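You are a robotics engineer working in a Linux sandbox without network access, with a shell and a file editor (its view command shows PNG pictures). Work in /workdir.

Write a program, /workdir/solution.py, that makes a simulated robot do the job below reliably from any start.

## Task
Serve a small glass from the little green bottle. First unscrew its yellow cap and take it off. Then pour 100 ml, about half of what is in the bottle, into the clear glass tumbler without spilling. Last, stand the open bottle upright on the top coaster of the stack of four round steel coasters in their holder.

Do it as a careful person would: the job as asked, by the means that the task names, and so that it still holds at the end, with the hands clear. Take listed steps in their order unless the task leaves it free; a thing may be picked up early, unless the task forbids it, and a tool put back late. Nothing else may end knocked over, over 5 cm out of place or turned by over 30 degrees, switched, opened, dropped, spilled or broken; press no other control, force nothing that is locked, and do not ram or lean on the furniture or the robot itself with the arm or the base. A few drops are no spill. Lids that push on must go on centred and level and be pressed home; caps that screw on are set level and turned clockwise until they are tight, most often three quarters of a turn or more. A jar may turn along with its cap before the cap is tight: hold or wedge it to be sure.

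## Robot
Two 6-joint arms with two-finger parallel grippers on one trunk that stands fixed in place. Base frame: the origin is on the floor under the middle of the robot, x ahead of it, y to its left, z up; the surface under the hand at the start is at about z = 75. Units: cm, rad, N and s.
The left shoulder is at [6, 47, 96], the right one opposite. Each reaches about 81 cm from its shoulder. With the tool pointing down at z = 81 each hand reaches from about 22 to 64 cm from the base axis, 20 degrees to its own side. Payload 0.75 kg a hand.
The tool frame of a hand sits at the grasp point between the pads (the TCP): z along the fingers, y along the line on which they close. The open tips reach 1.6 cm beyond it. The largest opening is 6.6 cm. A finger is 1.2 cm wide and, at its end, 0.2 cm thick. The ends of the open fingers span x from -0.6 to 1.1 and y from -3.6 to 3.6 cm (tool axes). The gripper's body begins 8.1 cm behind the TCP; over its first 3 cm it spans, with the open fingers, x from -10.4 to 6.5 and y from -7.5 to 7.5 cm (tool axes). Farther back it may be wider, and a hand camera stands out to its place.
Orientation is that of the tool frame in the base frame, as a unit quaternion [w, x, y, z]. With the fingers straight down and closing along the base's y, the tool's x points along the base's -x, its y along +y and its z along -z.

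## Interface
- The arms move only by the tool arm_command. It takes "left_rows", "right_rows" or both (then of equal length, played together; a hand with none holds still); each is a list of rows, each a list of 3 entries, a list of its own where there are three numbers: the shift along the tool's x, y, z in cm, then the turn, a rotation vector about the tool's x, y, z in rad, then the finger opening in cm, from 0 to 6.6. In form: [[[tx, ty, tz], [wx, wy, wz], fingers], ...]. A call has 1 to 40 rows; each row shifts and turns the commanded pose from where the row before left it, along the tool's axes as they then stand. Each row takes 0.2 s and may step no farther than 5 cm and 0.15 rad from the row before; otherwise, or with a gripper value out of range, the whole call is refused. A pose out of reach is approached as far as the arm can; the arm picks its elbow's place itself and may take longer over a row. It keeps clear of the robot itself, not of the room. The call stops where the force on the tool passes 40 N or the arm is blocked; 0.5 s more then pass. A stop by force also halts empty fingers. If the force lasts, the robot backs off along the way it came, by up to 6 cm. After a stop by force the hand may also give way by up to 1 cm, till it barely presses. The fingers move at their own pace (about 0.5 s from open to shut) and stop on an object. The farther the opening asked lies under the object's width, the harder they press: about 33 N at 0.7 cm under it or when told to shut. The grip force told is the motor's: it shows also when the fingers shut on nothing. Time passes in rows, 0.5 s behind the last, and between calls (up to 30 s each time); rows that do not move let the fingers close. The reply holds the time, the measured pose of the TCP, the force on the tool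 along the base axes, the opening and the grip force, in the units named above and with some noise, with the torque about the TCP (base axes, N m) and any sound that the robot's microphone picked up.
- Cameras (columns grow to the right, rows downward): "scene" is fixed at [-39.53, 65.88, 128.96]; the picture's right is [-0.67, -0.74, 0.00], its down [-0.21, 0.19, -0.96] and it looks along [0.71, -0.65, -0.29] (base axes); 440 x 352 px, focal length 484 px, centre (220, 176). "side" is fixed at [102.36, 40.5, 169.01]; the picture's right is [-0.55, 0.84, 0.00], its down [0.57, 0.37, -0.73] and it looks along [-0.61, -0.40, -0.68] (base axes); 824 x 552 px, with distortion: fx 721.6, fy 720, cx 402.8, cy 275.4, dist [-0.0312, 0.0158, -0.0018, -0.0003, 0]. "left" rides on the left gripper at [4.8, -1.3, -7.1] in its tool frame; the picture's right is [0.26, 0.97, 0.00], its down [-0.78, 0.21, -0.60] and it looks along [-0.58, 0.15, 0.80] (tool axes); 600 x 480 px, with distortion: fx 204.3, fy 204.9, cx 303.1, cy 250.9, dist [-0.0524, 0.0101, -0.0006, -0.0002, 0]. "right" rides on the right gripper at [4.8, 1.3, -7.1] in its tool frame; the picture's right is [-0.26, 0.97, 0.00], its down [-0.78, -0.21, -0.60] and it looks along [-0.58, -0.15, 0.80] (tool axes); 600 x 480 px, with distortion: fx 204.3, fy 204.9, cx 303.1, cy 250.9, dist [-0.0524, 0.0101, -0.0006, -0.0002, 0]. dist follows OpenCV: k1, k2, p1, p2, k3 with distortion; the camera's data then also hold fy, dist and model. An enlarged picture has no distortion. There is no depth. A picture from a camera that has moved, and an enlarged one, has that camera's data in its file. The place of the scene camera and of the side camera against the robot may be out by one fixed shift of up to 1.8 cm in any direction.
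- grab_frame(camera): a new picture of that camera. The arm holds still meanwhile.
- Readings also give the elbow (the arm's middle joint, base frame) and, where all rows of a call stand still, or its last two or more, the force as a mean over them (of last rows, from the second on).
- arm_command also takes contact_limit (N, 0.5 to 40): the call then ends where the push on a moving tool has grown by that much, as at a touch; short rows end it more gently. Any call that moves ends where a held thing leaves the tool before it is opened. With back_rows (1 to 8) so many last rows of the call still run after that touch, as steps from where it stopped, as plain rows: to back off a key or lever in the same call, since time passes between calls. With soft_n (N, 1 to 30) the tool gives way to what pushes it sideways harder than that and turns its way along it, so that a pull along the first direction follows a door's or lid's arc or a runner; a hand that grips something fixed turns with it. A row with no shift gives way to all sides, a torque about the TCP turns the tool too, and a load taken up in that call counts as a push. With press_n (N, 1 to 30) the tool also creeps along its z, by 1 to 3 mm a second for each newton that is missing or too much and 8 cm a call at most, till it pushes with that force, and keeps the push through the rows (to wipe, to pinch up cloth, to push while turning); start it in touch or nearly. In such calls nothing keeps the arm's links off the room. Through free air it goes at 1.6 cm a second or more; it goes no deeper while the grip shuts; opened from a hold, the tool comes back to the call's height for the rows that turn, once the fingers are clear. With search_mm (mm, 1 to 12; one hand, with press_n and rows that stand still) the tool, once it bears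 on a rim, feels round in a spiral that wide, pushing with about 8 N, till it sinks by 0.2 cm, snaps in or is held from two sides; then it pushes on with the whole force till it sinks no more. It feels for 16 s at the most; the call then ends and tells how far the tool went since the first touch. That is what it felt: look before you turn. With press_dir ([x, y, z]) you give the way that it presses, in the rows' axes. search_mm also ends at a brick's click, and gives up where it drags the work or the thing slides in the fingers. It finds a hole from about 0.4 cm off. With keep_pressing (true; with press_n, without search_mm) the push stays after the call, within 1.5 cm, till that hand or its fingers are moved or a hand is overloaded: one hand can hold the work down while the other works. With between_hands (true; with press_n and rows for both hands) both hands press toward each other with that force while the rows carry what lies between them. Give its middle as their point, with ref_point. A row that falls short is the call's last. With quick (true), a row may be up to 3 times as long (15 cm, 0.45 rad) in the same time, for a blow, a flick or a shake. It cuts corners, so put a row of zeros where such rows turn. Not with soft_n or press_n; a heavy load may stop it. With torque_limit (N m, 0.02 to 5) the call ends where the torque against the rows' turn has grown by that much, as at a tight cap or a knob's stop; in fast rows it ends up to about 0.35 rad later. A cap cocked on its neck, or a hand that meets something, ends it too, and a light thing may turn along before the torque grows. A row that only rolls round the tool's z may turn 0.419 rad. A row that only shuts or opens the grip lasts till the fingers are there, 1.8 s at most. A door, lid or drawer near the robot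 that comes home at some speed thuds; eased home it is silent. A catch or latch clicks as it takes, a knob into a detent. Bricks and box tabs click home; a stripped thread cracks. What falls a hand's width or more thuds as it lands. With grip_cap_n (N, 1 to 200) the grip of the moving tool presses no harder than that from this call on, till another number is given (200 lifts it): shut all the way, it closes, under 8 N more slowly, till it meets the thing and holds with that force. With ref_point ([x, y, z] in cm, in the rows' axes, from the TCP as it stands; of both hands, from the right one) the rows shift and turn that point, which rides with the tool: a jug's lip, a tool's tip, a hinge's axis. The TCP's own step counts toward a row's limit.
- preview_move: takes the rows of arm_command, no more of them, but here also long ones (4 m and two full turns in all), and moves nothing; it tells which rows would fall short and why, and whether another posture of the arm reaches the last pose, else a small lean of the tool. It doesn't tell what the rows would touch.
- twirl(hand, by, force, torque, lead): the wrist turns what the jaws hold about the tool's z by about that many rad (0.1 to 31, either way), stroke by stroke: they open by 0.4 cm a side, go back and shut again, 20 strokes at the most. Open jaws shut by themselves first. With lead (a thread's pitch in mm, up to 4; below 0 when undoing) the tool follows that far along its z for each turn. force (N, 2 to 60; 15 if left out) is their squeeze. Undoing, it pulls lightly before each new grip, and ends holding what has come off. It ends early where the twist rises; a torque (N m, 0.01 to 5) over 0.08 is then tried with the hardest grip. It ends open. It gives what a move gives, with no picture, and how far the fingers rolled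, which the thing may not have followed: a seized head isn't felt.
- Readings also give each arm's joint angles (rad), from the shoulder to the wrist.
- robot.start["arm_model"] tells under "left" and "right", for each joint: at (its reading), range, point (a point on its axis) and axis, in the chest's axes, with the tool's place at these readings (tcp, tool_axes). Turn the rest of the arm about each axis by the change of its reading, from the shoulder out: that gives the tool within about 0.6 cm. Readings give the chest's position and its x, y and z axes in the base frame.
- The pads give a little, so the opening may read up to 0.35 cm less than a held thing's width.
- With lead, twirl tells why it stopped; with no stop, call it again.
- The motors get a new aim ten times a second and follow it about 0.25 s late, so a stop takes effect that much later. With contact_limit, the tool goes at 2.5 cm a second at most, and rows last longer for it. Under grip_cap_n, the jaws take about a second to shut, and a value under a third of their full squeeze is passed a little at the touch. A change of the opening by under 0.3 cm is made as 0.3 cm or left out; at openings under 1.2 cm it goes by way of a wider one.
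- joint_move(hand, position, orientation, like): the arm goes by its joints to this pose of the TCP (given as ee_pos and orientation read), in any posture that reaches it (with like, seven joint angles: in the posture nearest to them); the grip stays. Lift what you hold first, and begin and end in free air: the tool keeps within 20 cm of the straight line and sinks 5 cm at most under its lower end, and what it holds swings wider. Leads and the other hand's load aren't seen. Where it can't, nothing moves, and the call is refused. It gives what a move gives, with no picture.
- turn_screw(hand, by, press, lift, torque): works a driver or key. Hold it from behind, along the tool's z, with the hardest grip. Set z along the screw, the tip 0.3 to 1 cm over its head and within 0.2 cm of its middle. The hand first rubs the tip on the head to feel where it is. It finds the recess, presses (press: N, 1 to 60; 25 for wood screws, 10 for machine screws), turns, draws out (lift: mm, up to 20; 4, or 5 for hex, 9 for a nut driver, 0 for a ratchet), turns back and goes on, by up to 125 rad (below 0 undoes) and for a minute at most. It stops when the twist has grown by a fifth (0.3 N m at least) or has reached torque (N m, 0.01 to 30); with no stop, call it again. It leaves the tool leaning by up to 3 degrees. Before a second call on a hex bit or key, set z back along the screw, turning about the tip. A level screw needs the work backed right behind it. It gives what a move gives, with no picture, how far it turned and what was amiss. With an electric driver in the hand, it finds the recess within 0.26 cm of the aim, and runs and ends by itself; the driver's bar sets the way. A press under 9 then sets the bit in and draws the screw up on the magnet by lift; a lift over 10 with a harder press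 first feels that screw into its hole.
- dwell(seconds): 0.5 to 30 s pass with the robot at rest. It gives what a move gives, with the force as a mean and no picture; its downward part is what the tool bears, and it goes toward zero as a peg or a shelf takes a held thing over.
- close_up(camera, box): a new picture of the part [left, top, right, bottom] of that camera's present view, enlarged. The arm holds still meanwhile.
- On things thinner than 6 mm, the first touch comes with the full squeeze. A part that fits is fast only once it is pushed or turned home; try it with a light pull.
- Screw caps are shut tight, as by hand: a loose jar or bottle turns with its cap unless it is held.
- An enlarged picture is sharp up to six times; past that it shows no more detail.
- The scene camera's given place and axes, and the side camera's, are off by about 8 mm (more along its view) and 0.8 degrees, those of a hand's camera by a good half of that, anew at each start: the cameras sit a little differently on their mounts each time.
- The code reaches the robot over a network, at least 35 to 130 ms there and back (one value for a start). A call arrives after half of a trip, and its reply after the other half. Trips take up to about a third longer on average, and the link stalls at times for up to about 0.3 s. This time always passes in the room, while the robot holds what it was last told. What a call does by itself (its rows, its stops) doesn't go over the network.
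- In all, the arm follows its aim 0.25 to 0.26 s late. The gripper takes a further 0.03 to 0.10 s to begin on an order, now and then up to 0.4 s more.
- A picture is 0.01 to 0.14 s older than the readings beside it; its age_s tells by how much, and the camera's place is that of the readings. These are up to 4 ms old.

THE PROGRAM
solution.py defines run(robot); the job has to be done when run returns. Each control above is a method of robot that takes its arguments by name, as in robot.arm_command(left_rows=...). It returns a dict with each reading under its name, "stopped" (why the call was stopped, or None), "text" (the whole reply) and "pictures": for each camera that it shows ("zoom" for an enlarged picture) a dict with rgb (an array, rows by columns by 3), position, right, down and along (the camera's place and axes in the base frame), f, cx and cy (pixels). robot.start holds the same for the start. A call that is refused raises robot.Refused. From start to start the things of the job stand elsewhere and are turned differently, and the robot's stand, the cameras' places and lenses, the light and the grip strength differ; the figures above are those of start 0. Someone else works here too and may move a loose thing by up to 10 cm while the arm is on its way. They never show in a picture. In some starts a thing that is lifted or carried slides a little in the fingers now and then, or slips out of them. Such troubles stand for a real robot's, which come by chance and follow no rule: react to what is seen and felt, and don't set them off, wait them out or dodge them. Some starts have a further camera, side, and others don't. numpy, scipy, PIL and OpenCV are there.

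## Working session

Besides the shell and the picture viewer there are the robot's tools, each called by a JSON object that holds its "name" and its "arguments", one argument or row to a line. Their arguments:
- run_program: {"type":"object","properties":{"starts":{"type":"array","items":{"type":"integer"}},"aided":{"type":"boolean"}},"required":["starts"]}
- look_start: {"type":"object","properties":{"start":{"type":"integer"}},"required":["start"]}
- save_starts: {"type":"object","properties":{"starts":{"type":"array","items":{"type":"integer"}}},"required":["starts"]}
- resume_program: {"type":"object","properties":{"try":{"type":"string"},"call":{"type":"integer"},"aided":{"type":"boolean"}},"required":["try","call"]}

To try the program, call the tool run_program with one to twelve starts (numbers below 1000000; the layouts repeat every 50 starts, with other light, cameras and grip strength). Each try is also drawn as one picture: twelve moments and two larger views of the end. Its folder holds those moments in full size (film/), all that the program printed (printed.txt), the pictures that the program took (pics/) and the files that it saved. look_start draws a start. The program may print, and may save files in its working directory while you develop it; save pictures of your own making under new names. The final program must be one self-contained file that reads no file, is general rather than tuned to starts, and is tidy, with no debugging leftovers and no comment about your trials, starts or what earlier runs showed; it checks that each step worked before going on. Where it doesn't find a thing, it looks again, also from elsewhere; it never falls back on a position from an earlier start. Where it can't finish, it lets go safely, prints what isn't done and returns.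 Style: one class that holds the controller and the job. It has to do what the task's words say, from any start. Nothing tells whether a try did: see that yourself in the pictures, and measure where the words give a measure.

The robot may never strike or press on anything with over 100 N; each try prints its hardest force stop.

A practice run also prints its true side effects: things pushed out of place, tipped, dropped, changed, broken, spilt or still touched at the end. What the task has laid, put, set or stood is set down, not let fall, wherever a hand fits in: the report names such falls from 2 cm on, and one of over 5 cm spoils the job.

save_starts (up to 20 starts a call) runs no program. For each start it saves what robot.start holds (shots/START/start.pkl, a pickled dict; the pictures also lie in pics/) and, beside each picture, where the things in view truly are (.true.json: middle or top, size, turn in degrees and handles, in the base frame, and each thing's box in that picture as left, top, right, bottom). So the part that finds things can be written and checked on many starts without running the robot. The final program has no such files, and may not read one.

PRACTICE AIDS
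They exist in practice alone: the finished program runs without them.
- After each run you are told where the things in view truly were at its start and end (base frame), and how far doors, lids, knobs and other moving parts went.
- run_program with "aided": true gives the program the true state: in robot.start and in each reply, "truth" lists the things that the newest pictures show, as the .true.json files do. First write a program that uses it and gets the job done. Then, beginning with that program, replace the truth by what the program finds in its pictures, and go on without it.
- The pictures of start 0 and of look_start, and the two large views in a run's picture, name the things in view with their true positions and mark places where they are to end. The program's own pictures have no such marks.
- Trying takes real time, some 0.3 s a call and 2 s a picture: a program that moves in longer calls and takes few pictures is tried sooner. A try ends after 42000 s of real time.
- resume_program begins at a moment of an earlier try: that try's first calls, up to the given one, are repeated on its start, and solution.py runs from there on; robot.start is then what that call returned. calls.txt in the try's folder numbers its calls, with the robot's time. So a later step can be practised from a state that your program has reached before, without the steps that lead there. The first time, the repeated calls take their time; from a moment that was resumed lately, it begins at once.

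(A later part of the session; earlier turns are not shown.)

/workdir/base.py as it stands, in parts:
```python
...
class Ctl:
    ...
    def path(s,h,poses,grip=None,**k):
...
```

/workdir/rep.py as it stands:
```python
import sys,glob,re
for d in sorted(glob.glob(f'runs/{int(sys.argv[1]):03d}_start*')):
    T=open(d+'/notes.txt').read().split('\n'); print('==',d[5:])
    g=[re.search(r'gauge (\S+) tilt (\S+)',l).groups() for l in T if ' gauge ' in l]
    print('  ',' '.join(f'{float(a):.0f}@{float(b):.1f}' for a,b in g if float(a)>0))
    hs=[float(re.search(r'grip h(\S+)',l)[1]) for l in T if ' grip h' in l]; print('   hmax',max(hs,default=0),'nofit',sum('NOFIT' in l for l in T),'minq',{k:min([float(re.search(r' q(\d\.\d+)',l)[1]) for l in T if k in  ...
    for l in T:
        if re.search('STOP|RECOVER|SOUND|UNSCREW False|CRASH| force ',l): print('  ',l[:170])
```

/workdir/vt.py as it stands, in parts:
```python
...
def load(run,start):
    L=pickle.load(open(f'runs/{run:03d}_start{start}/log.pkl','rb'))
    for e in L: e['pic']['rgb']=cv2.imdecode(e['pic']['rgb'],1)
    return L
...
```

```bash
cd /workdir && python3 rep.py 26
```

```text
== 026_start1
   24@75.6 38@77.8 58@80.1 70@81.4 82@82.8 95@83.0 98@83.0 99@83.0 102@83.3 98@74.3
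   hmax 5.57 nofit 0 minq {'refit': 0.41, 'cmp tum': 0.59, 'cmp coa': 0.66, ' bottle q': 0.58}
   [111.5 w285 p27]  force left 33 [38.57  6.3  76.73] [-0.9   1.03  1.07  0.01  1.04 -2.  ]
   [135.1 w329 p30] STOP arm_command stopped in row 4 (right hand): the force on the tool passed its limit at 40 N (the readings are from after the stop); the commanded pose
   [136.4 w332 p30] STOP arm_command stopped in row 3 (right hand): the force on the tool passed its limit at 40 N (the readings are from after the stop); the commanded pose
   [137.8 w335 p30] STOP arm_command stopped in row 3 (right hand): the force on the tool passed its limit at 40 N (the readings are from after the stop); the commanded pose
== 026_start23
   1@72.3 17@74.7 37@77.4 56@79.6 67@80.5 78@81.6 88@82.4 96@82.8 96@82.8 97@82.8 99@83.4 104@83.4 97@74.5
   hmax 5.48 nofit 0 minq {'refit': 0.51, 'cmp tum': 0.55, 'cmp coa': 0.52, ' bottle q': 0.54}
== 026_start25
   15@73.0 23@75.3 42@77.5 50@79.1 68@80.8 83@82.7 94@83.1 98@83.3 106@83.6 100@74.2
   hmax 5.32 nofit 0 minq {'refit': 0.44, 'cmp tum': 0.53, 'cmp coa': 0.62, ' bottle q': 0.6}
== 026_start26
   9@72.9 30@75.5 38@76.3 63@79.5 68@78.6 76@80.7 87@81.5 95@80.7 95@81.7 104@83.0 104@73.2
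   hmax 5.44 nofit 0 minq {'refit': 0.4, 'cmp tum': 0.55, 'cmp coa': 0.62, ' bottle q': 0.62}
== 026_start27
   2@72.0 9@74.3 22@76.6 45@78.9 56@80.4 70@82.2 77@82.7 88@84.0 96@83.9 100@83.9 97@74.9
   hmax 8.4 nofit 0 minq {'refit': 0.46, 'cmp tum': 0.54, 'cmp coa': 0.55, ' bottle q': 0.58}
   [94.7 w240 p24] RECOVER the bottle has slid in the fingers
   [111.7 w289 p27] RECOVER the bottle has slid in the fingers
== 026_start28
   20@73.4 44@76.7 66@79.0 87@80.4 103@78.8 98@72.2
   hmax 5.55 nofit 0 minq {'refit': 0.36, 'cmp tum': 0.49, 'cmp coa': 0.56, ' bottle q': 0.55}
   [178.4 w438 p42] STOP arm_command stopped in row 3 (left hand): the force on the tool passed its limit at 40 N (the readings are from after the stop); the commanded pose 
   [198.6 w490 p50]  force left 30 [ 46.42 -14.01  87.37] [-0.89  1.22  0.88  0.85 -0.49 -1.34]
   [200.6 w497 p53]  force left 33 [ 46.42 -13.78  87.11] [-0.89  1.22  0.9   0.83 -0.5  -1.33]
   [201.5 w500 p53]  force left 32 [ 46.42 -13.76  87.16] [-0.89  1.22  0.9   0.83 -0.5  -1.33]
   [206.0 w527 p58]  force left 31 [ 46.44 -13.68  87.19] [-0.89  1.22  0.9   0.82 -0.5  -1.47]
   [207.8 w582 p60]  force left 31 [ 46.5  -13.64  87.26] [-0.89  1.22  0.91  0.81 -0.51 -1.53]
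   [269.3 w2402 p101] STOP arm_command None ['t: 269.3', "left hand out of reach, approached as far as the arm can: row 6 (row 6: the arm can't take that pose from this post
   [270.1 w2403 p101] STOP arm_command None ['t: 270.1', "left hand out of reach, approached as far as the arm can: row 1 (row 1: the arm can't take that pose from this post
== 026_start29
   5@73.9 14@74.7 25@76.7 41@78.2 57@80.6 64@81.8 86@83.3 94@83.9 102@83.9 99@75.0
   hmax 8.29 nofit 0 minq {'refit': 0.35, 'cmp tum': 0.54, 'cmp coa': 0.49, ' bottle q': 0.5}
   [43.3 w129 p18] RECOVER the bottle has slid in the fingers
   [71.8 w204 p33] STOP arm_command None ['t: 71.8', "left hand out of reach, approached as far as the arm can: row 1 (row 1: the arm can't take that pose from this posture;
   [308.9 w3093 p132] STOP arm_command None ['t: 308.9', 'left hand out of reach, approached as far as the arm can: row 12 (row 12: joint 6 at its end (1 is at the shoulder)
   [308.9 w3093 p132] RECOVER row 1 steps farther than a row can; nothing moved
== 026_start3
   10@74.4 32@76.3 49@79.4 66@81.3 74@81.6 87@82.5 93@83.1 100@83.3 104@84.0 99@74.5
   hmax 8.33 nofit 0 minq {'refit': 0.47, 'cmp tum': 0.58, 'cmp coa': 0.59, ' bottle q': 0.51}
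   [109.0 w269 p32] RECOVER the bottle has slid in the fingers
   [154.4 w371 p38] STOP arm_command stopped in row 3 (right hand): the force on the tool passed its limit at 40 N (the readings are from after the stop); the commanded pose
== 026_start9
   4@73.5 15@74.7 34@77.1 46@78.2 63@80.7 80@82.4 89@82.4 94@82.3 98@82.7 102@83.2 96@73.6
   hmax 5.99 nofit 0 minq {'refit': 0.49, 'cmp tum': 0.55, 'cmp coa': 0.57, ' bottle q': 0.56}
   [138.4 w313 p30] STOP arm_command stopped in row 3 (right hand): the force on the tool passed its limit at 40 N (the readings are from after the stop); the commanded pose
   [203.4 w2808 p103] STOP arm_command stopped in row 21 (right hand): the held thing left the tool; the commanded pose is now the measured one ['t: 203.4', "right joints al
   [203.4 w2808 p103] RECOVER the bottle has slipped out of the fingers
```

```bash
cd /workdir && tail -32 runs/026_start29/notes.txt | cut -c1-700; echo; tail -22 runs/026_start29/calls.txt | cut -c1-200
```

```text
[251.0 w2841 p118]  grip h5.82 [-0.88 -0.   -0.48]  5.18
[251.0 w2895 p121]  gauge 102.3 tilt 83.9 [44.28 -8.57 87.63] B[45.9, -6.8, 87.8] tilt 84
[255.6 w2967 p124]  gauge 99.2 tilt 75.0 [44.21 -8.57 87.59] B[45.8, -6.9, 88.0] tilt 75
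[261.4 w2993 p124] POUR  L [ 41.46 -10.91  87.99] [ 1.02  1.24  0.61 -0.5  -0.53] helper [ 46.5  -19.86  95.43] B[41.9, -10.0, 89.5] tilt 14
[268.8 w3010 p125]  grip h5.88 [-0.87 -0.   -0.49]  5.18
[278.0 w3030 p126]  grip h6.28 [-0.86  0.01 -0.5 ]  5.18
[282.1 w3038 p127]  grip h6.45 [-0.83  0.   -0.55]  5.18
[282.1 w3038 p127] CARRY  L [46.31 18.09 86.79] [ 0.58  1.99 -0.67 -0.57  0.34] helper [ 46.49 -19.85  95.4 ] B[46.0, 18.2, 87.6] tilt 4
[286.1 w3046 p128]  see r coasters q0.47 e[-0.79 -1.14 -0.76] a5.4
[286.1 w3046 p128] WATCH  L [46.32 18.11 86.88] [ 0.58  1.99 -0.67 -0.57  0.35] helper [39.19  2.6  99.54] B[46.0, 18.2, 87.7] tilt 4
[286.1 w3047 p129]  cmp coasters q0.56 dplace [-0.1   0.63  1.27] daxis 4.5 tilt 4.9 mid [ 0.61 -0.57 10.41] true (array([ 0. , -0.8, 12.7]), 4)
[288.9 w3052 p130]  cmp coasters q0.55 dplace [ 0.03 -0.   -0.04] daxis 2.1 tilt 2.2 mid [-0.2   0.07 10.31] true (array([-0.7, -0.2, 12.6]), 2)
[292.6 w3060 p131]  cmp coasters q0.54 dplace [ 0.01 -0.06  0.07] daxis 0.6 tilt 0.9 mid [-0.1   0.19  9.67] true (array([-0.7, -0.1, 12. ]), 3)
[299.0 w3072 p131]  lower left [45.83 18.48 85.6 ] [46.12 18.34 84.68] [5.1, -5.3, -1.7]
[299.0 w3075 p132]  cmp coasters q0.49 dplace [-0.02 -0.05  0.12] daxis 3.0 tilt 2.0 mid [ 0.38 -0.21  8.06] true (array([-0.1, -0.7, 10.5]), 3)
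[302.2 w3086 p132]  fingers left 6.6 6.58 at [46.16 18.37 84.73] moved [0.04 0.03 0.05] B[46.0, 18.7, 85.5] tilt 0 lid [36.1, -4.9, 75.7]
[308.9 w3093 p132] STOP arm_command None ['t: 308.9', 'left hand out of reach, approached as far as the arm can: row 12 (row 12: joint 6 at its end (1 is at the shoulder); short by 0.9 cm and 0.035 rad)', "left joints allow a turn about the tool's z of: [6.109, 0.0]"] [1.0, 0.1, -8.9] [-1.8, -1.5, 2.0]
[308.9 w3093 p132] Traceback (most recent call last):
  File "solution.py", line 425, in call
    reply = getattr(self.robot, name)(**arguments)
    return self._answer()
           ~~~~~~~~~~~~^^
Refused: row 1 steps farther than a row can; nothing moved

[308.9 w3093 p132] RECOVER row 1 steps farther than a row can; nothing moved
[310.2 w3095 p132]  fingers right 6.6 6.56 at [39.02  2.59 98.87] moved [ 0.    0.   -0.02] B[45.9, 18.8, 85.5] tilt 0 lid [36.1, -4.9, 75.7]
[315.6 w3100 p132] LET_GO  L [ 22.49  16.42 109.33] [-0.3   1.92  2.94 -0.77 -3.06] helper [ 28.   -18.99 108.64] B[45.9, 18.8, 85.5] tilt 0
[316.8 w3101 p132]  fingers left 6.6 6.58 at [ 22.49  16.42 109.36] moved [0.   0.   0.03] B[45.9, 18.8, 85.5] tilt 0 lid [36.1, -4.9, 75.7]
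[322.4 w3107 p132] LET_GO  L [ 27.75  19.23 108.55] [-0.22  1.85  0.24  0.88 -0.4 ] helper [ 27.86 -19.1  108.46] B[45.9, 18.8, 85.5] tilt 0

250 289.1 s close_up
251 290.1 s arm_command
252 291.0 s arm_command
253 291.8 s arm_command
254 292.6 s arm_command
255 292.7 s close_up
256 293.9 s arm_command
257 294.7 s arm_command
258 295.5 s arm_command
259 296.3 s arm_command
260 297.4 s arm_command
261 298.2 s arm_command
262 299.0 s arm_command
263 299.1 s close_up
264 302.2 s arm_command
265 305.2 s arm_command
266 308.9 s arm_command
267 310.2 s arm_command
268 312.8 s arm_command
269 315.6 s arm_command
270 316.8 s arm_command
271 322.4 s arm_command
```

```bash
cd /workdir && awk -F'[][ ]' '$2>=185 && $2<=260' runs/026_start9/notes.txt | cut -c1-330; echo; awk -F'[][ ]' '$2>=120 && $2<=150' runs/026_start1/notes.txt | cut -c1-700
```

```text
[185.6 w1818 p81]  grip h5.91 [-0.93  0.02 -0.37]  5.04
[185.6 w1904 p84]  gauge 79.8 tilt 82.4 [49.81  7.14 87.73] B[52.0, 4.1, 88.7] tilt 83
[187.6 w2000 p85]  grip h5.90 [-0.93  0.02 -0.36]  5.04
[187.6 w2077 p88]  gauge 89.3 tilt 82.4 [49.81  7.15 87.73] B[52.0, 4.1, 88.7] tilt 83
[189.5 w2177 p89]  grip h5.91 [-0.93  0.02 -0.37]  5.02
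[189.5 w2265 p92]  gauge 93.9 tilt 82.3 [49.82  7.15 87.73] B[52.0, 4.1, 88.7] tilt 83
[191.6 w2357 p93]  grip h5.87 [-0.93  0.02 -0.37]  5.02
[191.6 w2430 p96]  gauge 97.5 tilt 82.7 [49.82  7.16 87.72] B[52.0, 4.1, 88.7] tilt 84
[193.8 w2499 p97]  grip h5.87 [-0.93  0.02 -0.37]  5.02
[193.8 w2557 p100]  gauge 101.8 tilt 83.2 [49.82  7.16 87.72] B[52.0, 4.1, 88.7] tilt 84
[197.8 w2659 p103]  gauge 96.5 tilt 73.6 [49.81  7.17 87.69] B[52.0, 4.1, 88.9] tilt 75
[203.4 w2808 p103] STOP arm_command stopped in row 21 (right hand): the held thing left the tool; the commanded pose is now the measured one ['t: 203.4', "right joints allow a turn about the tool's z of: [2.618, -3.316]", 'stops so far: 1, the hardest at 40 N', 'stopped in row 21 (right hand): the held thing left the tool; the c
[203.4 w2808 p103] Traceback (most recent call last):
[203.4 w2808 p103] RECOVER the bottle has slipped out of the fingers
[204.6 w2833 p103]  fingers left 6.6 6.55 at [56.21 20.13 96.36] moved [0. 0. 0.] B[49.4, 6.1, 82.7] tilt 16 lid [37.3, 7.4, 75.7]
[211.4 w2846 p103] LET_GO  R [47.69  9.14 87.49] [ 1.12  1.14 -0.53 -0.61  0.38] helper [ 27.82  19.41 108.33] B[49.4, 6.1, 82.7] tilt 16
[212.8 w2858 p103]  fingers right 6.6 6.59 at [47.71  9.12 87.49] moved [ 0.02 -0.02  0.  ] B[50.9, 7.2, 82.5] tilt 3 lid [37.3, 7.4, 75.7]
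[218.6 w2872 p103] LET_GO  R [ 27.75 -19.41 108.15] [-0.28  1.94 -0.07  0.73  0.09] helper [ 27.68  19.47 108.25] B[51.3, 7.2, 82.4] tilt 0
[219.3 w2884 p108]  see l tumbler
[219.3 w2886 p108]  see l coasters q0.72 e[-0.03  0.58 -0.66] a1.3 0.71
[219.3 w2890 p108]  see l bottle q0.56 e[ 1.38  0.99 -0.33] a1.7 0.53 0.52 0.48 0.41 0.40
[228.5 w2916 p113]  see r tumbler q0.38 e[13.91 30.26  0.11] a8.1
[228.5 w2918 p113]  see r coasters q0.57 e[ 0.77  1.93 -2.05] a2.2 0.57 0.51
[228.5 w2922 p113]  see r bottle q0.71 e[-1.33  1.51  0.08] a5.6 0.69 0.65 0.60 0.40 0.40
[240.5 w2952 p118]  see l tumbler
[247.0 w2973 p123]  see r tumbler q0.47 e[-1.12  1.5   0.05] a5.6
[253.3 w2991 p128]  see l tumbler q0.49 e[1.07 1.72 1.  ] a2.9 0.46 0.44 0.44
[253.3 w2991 p128] survey tumbler [-0.03  1.61] coasters [0.37 1.26] bottle [0.02 1.25]
[259.1 w3002 p129]  see l bottle q0.58 e[ 0.06  0.48 -0.56] a1.2
[259.1 w3004 p130]  see l tumbler

[126.5 w312 p28]  see l tumbler q0.55 e[0.61 0.23 0.04] a1.2 0.54
[126.5 w312 p28] WATCH  R [32.18 -3.74 83.38] [ 0.72  2.   -0.02 -0.73 -0.04] helper [56.57 15.48 96.41] B[33.2, -4.6, 85.2] tilt 2
[127.8 w316 p29]  grip h5.36 [-0.89  0.01 -0.46]  5.21
[133.1 w326 p30]  grip h5.44 [-0.89 -0.01 -0.45]  5.17
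[135.1 w329 p30] STOP arm_command stopped in row 4 (right hand): the force on the tool passed its limit at 40 N (the readings are from after the stop); the commanded pose is now the measured one ['t: 135.1', "right joints allow a turn about the tool's z of: [2.269, -3.84]", 'stops so far: 1, the hardest at 40 N', 'stopped in row 4 (right hand): the force on the tool passed its limit at 40 N (the readings are from after the stop); the commanded pose is now the measured one'] [-3.2, 0.4, -0.2] [1.2, 0.9, -0.3]
[136.4 w332 p30] STOP arm_command stopped in row 3 (right hand): the force on the tool passed its limit at 40 N (the readings are from after the stop); the commanded pose is now the measured one ['t: 136.4', "right joints allow a turn about the tool's z of: [2.269, -3.84]", 'stops so far: 2, the hardest at 40 N', 'stopped in row 3 (right hand): the force on the tool passed its limit at 40 N (the readings are from after the stop); the commanded pose is now the measured one'] [-2.7, 1.6, -0.6] [0.2, 1.1, 0.5]
[137.8 w335 p30] STOP arm_command stopped in row 3 (right hand): the force on the tool passed its limit at 40 N (the readings are from after the stop); the commanded pose is now the measured one ['t: 137.8', "right joints allow a turn about the tool's z of: [2.269, -3.84]", 'stops so far: 3, the hardest at 40 N', 'stopped in row 3 (right hand): the force on the tool passed its limit at 40 N (the readings are from after the stop); the commanded pose is now the measured one'] [-2.4, 0.4, -1.1] [-3.9, -4.2, -1.1]
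[140.0 w341 p31]  grip h5.43 [-0.89 -0.01 -0.46]  5.17
[142.7 w347 p32]  grip h5.46 [-0.89 -0.01 -0.46]  5.17
[142.7 w347 p32] CARRY  R [51.59  5.41 87.19] [ 1.04  1.07 -1.33 -0.26  1.15] helper [56.51 15.5  96.11] B[52.8, 4.3, 89.3] tilt 2
[146.6 w356 p33]  grip h5.51 [-0.89 -0.01 -0.45]  5.17
[146.6 w358 p34]  refit tumbler q0.41 [-0.12  0.35  0.14] 0.2
[146.6 w359 p35]  cmp tumbler q0.66 dplace [-1.41  0.6   0.19] daxis 0.9 tilt 17.0 mid [-5.94  9.13 13.44] true (array([-5.7,  9.1, 15.7]), 19)
[149.2 w363 p36]  grip h5.49 [-0.89 -0.01 -0.46]  5.17
[149.2 w365 p37]  refit tumbler q0.49 [ 0.09 -0.13 -0.05] 0.3
[149.2 w367 p38]  cmp tumbler q0.59 dplace [ 0.09 -0.12  0.27] daxis 1.1 tilt 35.6 mid [-6.72  8.34 12.97] true (array([-6. ,  7.7, 14.9]), 36)
```

View /workdir/runs/026_start9/film.png

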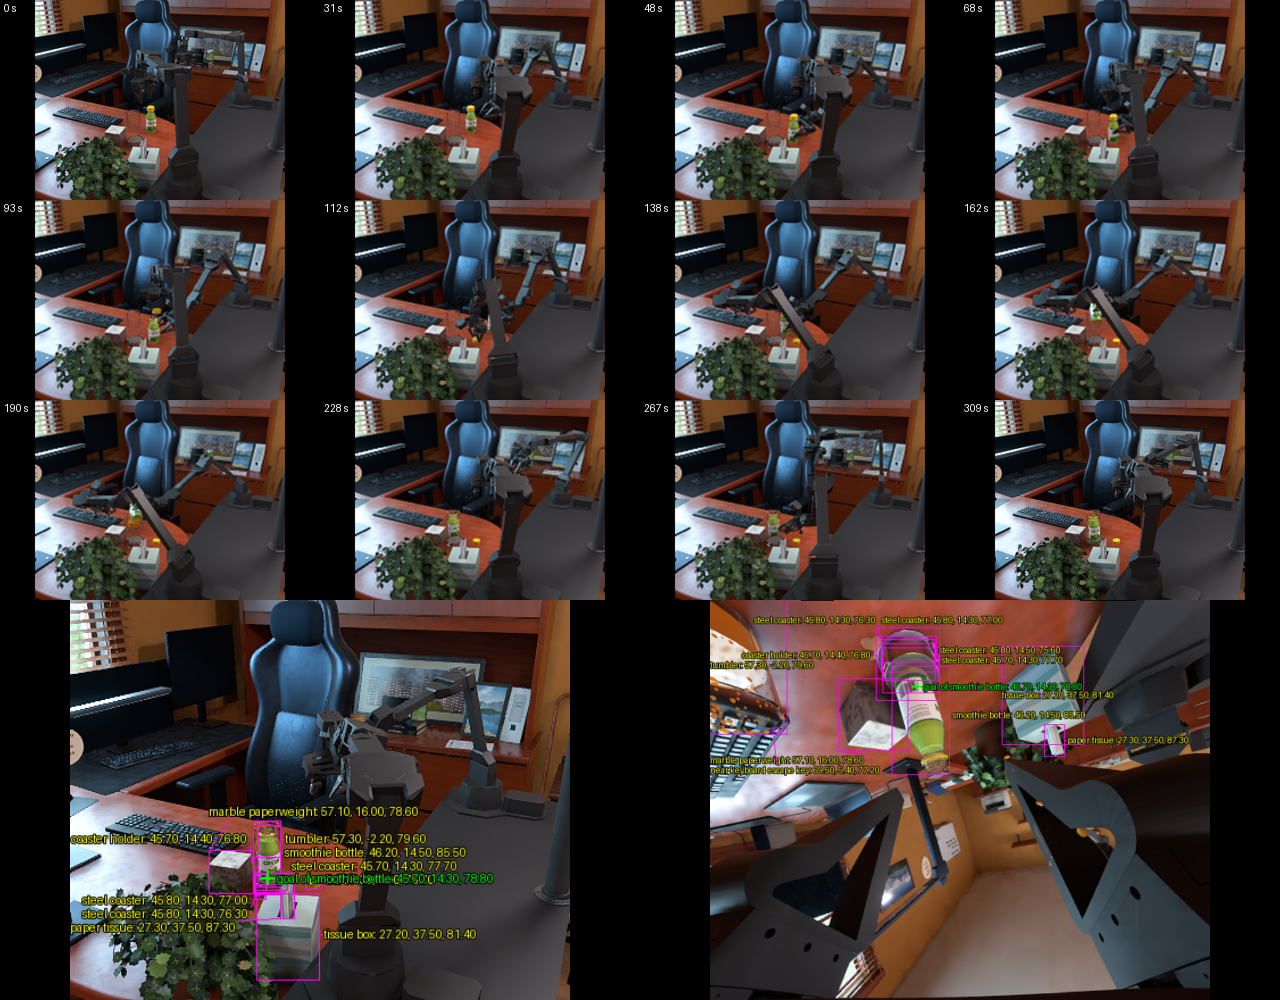

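```bash
cd /workdir && awk -F'[][ ]' '$2>=259' runs/026_start9/notes.txt | cut -c1-260
```

```text
RuntimeError: the bottle has slipped out of the fingers
[259.1 w3002 p129]  see l bottle q0.58 e[ 0.06  0.48 -0.56] a1.2
[259.1 w3004 p130]  see l tumbler
[267.4 w3020 p131]  see l bottle q0.56 e[ 0.43 -0.72 -0.47] a2.5 0.41
[269.2 w3024 p132]  see l bottle q0.60 e[ 0.09 -0.67 -0.64] a1.9 0.39
[270.6 w3028 p133]  see l bottle q0.57 e[ 0.26 -0.61 -0.56] a2.7 0.39
[273.7 w3033 p133]  fingers left 4.0 5.19 at [51.85  6.41 79.83] moved [ 0.05 -0.03 -0.01] B[51.3, 7.1, 82.4] tilt 0 lid [37.3, 7.4, 75.7]
[273.7 w3033 p133] TAKE_BOTTLE  L [51.85  6.41 79.83] [ 1.08  1.31 -1.32 -0.74  0.76] helper [ 45.28 -26.09 108.72] B[51.3, 7.1, 82.4] tilt 0
[275.7 w3039 p134]  grip h5.37 [-0.91 -0.02 -0.42]  5.19
[278.3 w3045 p135]  grip h5.49 [-0.91 -0.01 -0.42]  5.19
[280.2 w3049 p136]  grip h5.06 [-0.91 -0.   -0.4 ]  5.19
[281.8 w3054 p137]  grip h5.04 [-0.91 -0.01 -0.41]  5.19
[283.7 w3058 p138]  grip h5.43 [-0.91 -0.02 -0.42]  5.19
[287.8 w3065 p139]  grip h5.17 [-0.9  -0.02 -0.43]  5.19
[287.8 w3065 p139] CARRY  L [46.28 15.2  86.15] [ 0.66  1.94 -0.62 -0.67  0.28] helper [ 45.3  -26.08 108.67] B[45.8, 15.8, 88.9] tilt 2
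[291.6 w3072 p140]  see r coasters q0.51 e[-1.83  0.89 -1.62] a5.3
[291.6 w3072 p140] WATCH  L [46.26 15.34 86.22] [ 0.65  1.95 -0.62 -0.66  0.28] helper [37.05  0.88 98.74] B[45.8, 15.9, 89.0] tilt 1
[291.6 w3074 p141]  cmp coasters q0.70 dplace [ 1.35 -1.51 -1.11] daxis 2.1 tilt 1.9 mid [-0.06  1.37 12.13] true (array([ 0.1,  1.5, 14. ]), 1)
[294.1 w3078 p142]  cmp coasters q0.63 dplace [-0.11  0.05 -0.03] daxis 0.9 tilt 1.0 mid [ 0.12 -0.11 10.44] true (array([ 0.3,  0. , 12.2]), 0)
[295.2 w3081 p143]  cmp coasters q0.62 dplace [ 0.04 -0.05  0.06] daxis 2.0 tilt 2.1 mid [-0.01  0.17  9.8 ] true (array([ 0.1,  0.2, 11.6]), 0)
[300.4 w3091 p143]  lower left [46.34 13.97 83.23] [46.51 13.89 82.67] [-2.0, 3.4, 1.1]
[300.4 w3092 p144]  cmp coasters q0.57 dplace [-0.01 -0.05 -0.05] daxis 1.2 tilt 0.7 mid [ 0.26 -0.02  8.61] true (array([ 0.4, -0.1, 10.5]), 1)
[302.6 w3098 p144]  fingers left 6.6 6.57 at [46.52 13.93 82.66] moved [ 0.01  0.04 -0.01] B[46.2, 14.5, 85.5] tilt 0 lid [37.3, 7.4, 75.7]
[308.5 w3104 p144] LET_GO  L [ 27.26  18.99 107.92] [-0.22  1.86  0.25  0.89 -0.42] helper [37.08  0.75 98.24] B[46.2, 14.5, 85.5] tilt 0
[308.5 w3105 p145] STAND_ON_COASTERS  L [ 27.26  18.99 107.92] [-0.22  1.86  0.25  0.89 -0.42] helper [37.08  0.75 98.24] B[46.2, 14.5, 85.5] tilt 0
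```

```bash
cd /workdir && cat > /tmp/chk.py <<'E'
import pickle,glob,sys,numpy as np,re
np.set_printoptions(suppress=True,precision=2,linewidth=200)
sys.path.insert(0,'.')
import solution
from types import SimpleNamespace
for d in sorted(glob.glob('runs/02[3-6]_start*')):
    try: L=pickle.load(open(d+'/log.pkl','rb'))
    except Exception as e: print(d,e); continue
    fl=[(e['t'],h,e['q'][h]) for e in L for h in ('left','right') if abs(e['q'][h][3])>2.0]
    st=[(float(re.match(r'\[(\S+)',l)[1]),'right' if 'right hand' in l else 'left', l) for l in open(d+'/notes.txt') if 'STOP' in l]
    if fl: print(d,'flip',fl[0],len(fl))
    for t,h,l in st:
        b=[e for e in L if e['t']<=t][-1]; a=([e for e in L if e['t']>t]+[b])[0]
        sh=np.array([6,47*(1 if h=='left' else -1)])
        print(d[5:],t,h,'force' if 'force on' in l else 'short' if 'short' in l else 'other', b['pose'][h][0],b['q'][h],'span %.1f'%np.linalg.norm(b['pose'][h][0][:2]-sh),'->',a['pose'][h][0],a['q'][h],'%.1f'%np.linalg.norm(a['pose'][h][0][:2]-sh))
E
python3 /tmp/chk.py
```

```text
023_start2 82.3 right other [36.29 -5.68 92.87] [0.93 0.77 0.96 0.03 1.39 2.84] span 51.2 -> [37.24 -4.54 97.23] [ 0.94  0.76  0.84 -0.01  1.46  2.86] 52.7
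023_start2 351.6 left short [46.48 19.4  83.39] [-0.74  0.71  2.03 -0.51 -0.78  0.22] span 49.0 -> [ 28.    19.03 108.62] [-1.01 -0.21  1.84  0.25  0.88 -0.41] 35.6
023_start2 352.3 left short [46.48 19.4  83.39] [-0.74  0.71  2.03 -0.51 -0.78  0.22] span 49.0 -> [ 28.    19.03 108.62] [-1.01 -0.21  1.84  0.25  0.88 -0.41] 35.6
024_start12 196.8 right force [49.65  0.72 81.54] [ 0.75  1.04  1.34 -0.67 -0.43  0.52] span 64.7 -> [50.19  0.7  86.06] [ 0.74  0.94  1.34 -0.8  -0.37  0.65] 65.0
024_start8 141.3 right force [47.27  2.75 80.86] [ 0.8   1.05  1.33 -0.68 -0.44  0.51] span 64.6 -> [47.53  2.57 85.24] [ 0.79  0.95  1.35 -0.79 -0.37  0.63] 64.7
025_start18 248.8 left short [46.36 18.4  82.92] [-0.77  0.71  1.99 -0.59 -0.72  0.27] span 49.5 -> [ 27.88  19.09 108.72] [-1.01 -0.22  1.84  0.25  0.88 -0.41] 35.5
025_start22 270.7 left short [46.65 13.9  84.38] [-0.81  0.74  1.91 -0.53 -0.74  0.3 ] span 52.4 -> [ 28.07  18.96 108.72] [-1.01 -0.21  1.84  0.24  0.88 -0.4 ] 35.7
026_start1 135.1 right force [49.96  0.97 81.28] [ 0.74  1.04  1.29 -0.87 -0.38  0.63] span 65.1 -> [50.39  0.72 86.22] [ 0.73  0.94  1.31 -1.03 -0.34  0.8 ] 65.2
026_start1 136.4 right force [49.96  0.97 81.28] [ 0.74  1.04  1.29 -0.87 -0.38  0.63] span 65.1 -> [50.39  0.72 86.22] [ 0.73  0.94  1.31 -1.03 -0.34  0.8 ] 65.2
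026_start1 137.8 right force [49.96  0.97 81.28] [ 0.74  1.04  1.29 -0.87 -0.38  0.63] span 65.1 -> [50.39  0.72 86.22] [ 0.73  0.94  1.31 -1.03 -0.34  0.8 ] 65.2
026_start28 178.4 left force [39.64 -8.81 82.38] [-0.96  1.03  1.34  0.52 -0.45 -0.23] span 65.2 -> [39.73 -8.62 85.7 ] [-0.96  0.95  1.36  0.61 -0.39 -0.33] 65.0
026_start28 269.3 left short [45.37 10.47 83.73] [-0.89  0.75  1.81 -0.78 -0.59  0.61] span 53.7 -> [ 27.68  18.95 108.96] [-1.02 -0.22  1.84  0.25  0.88 -0.42] 35.5
026_start28 270.1 left short [45.37 10.47 83.73] [-0.89  0.75  1.81 -0.78 -0.59  0.61] span 53.7 -> [ 27.68  18.95 108.96] [-1.02 -0.22  1.84  0.25  0.88 -0.42] 35.5
026_start29 71.8 left short [37.52 -3.76 83.23] [-1.01  0.89  1.63  0.02 -0.56 -0.04] span 59.8 -> [35.24  0.44 79.  ] [-1.    0.92  1.79  0.02 -0.71 -0.01] 55.0
026_start29 308.9 left short [46.12 18.34 84.68] [-0.76  0.63  1.99 -0.66 -0.6   0.41] span 49.3 -> [46.12 18.34 84.68] [-0.76  0.63  1.99 -0.66 -0.6   0.41] 49.3
026_start3 154.4 right force [46.35  2.92 81.62] [ 0.81  1.02  1.36 -0.66 -0.42  0.49] span 64.2 -> [46.5   2.83 85.89] [ 0.81  0.92  1.38 -0.8  -0.36  0.63] 64.2
026_start9 138.4 right force [45.5   4.36 80.92] [ 0.83  1.06  1.33 -0.63 -0.47  0.37] span 64.8 -> [46.01  4.34 85.67] [ 0.83  0.95  1.35 -0.72 -0.41  0.48] 65.1
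026_start9 203.4 right other [49.81  7.17 87.69] [ 0.79  1.12  1.14 -0.62 -0.65  1.71] span 69.7 -> [ 27.71 -19.44 108.1 ] [ 0.93 -0.28  1.94 -0.07  0.73  0.09] 35.1
```

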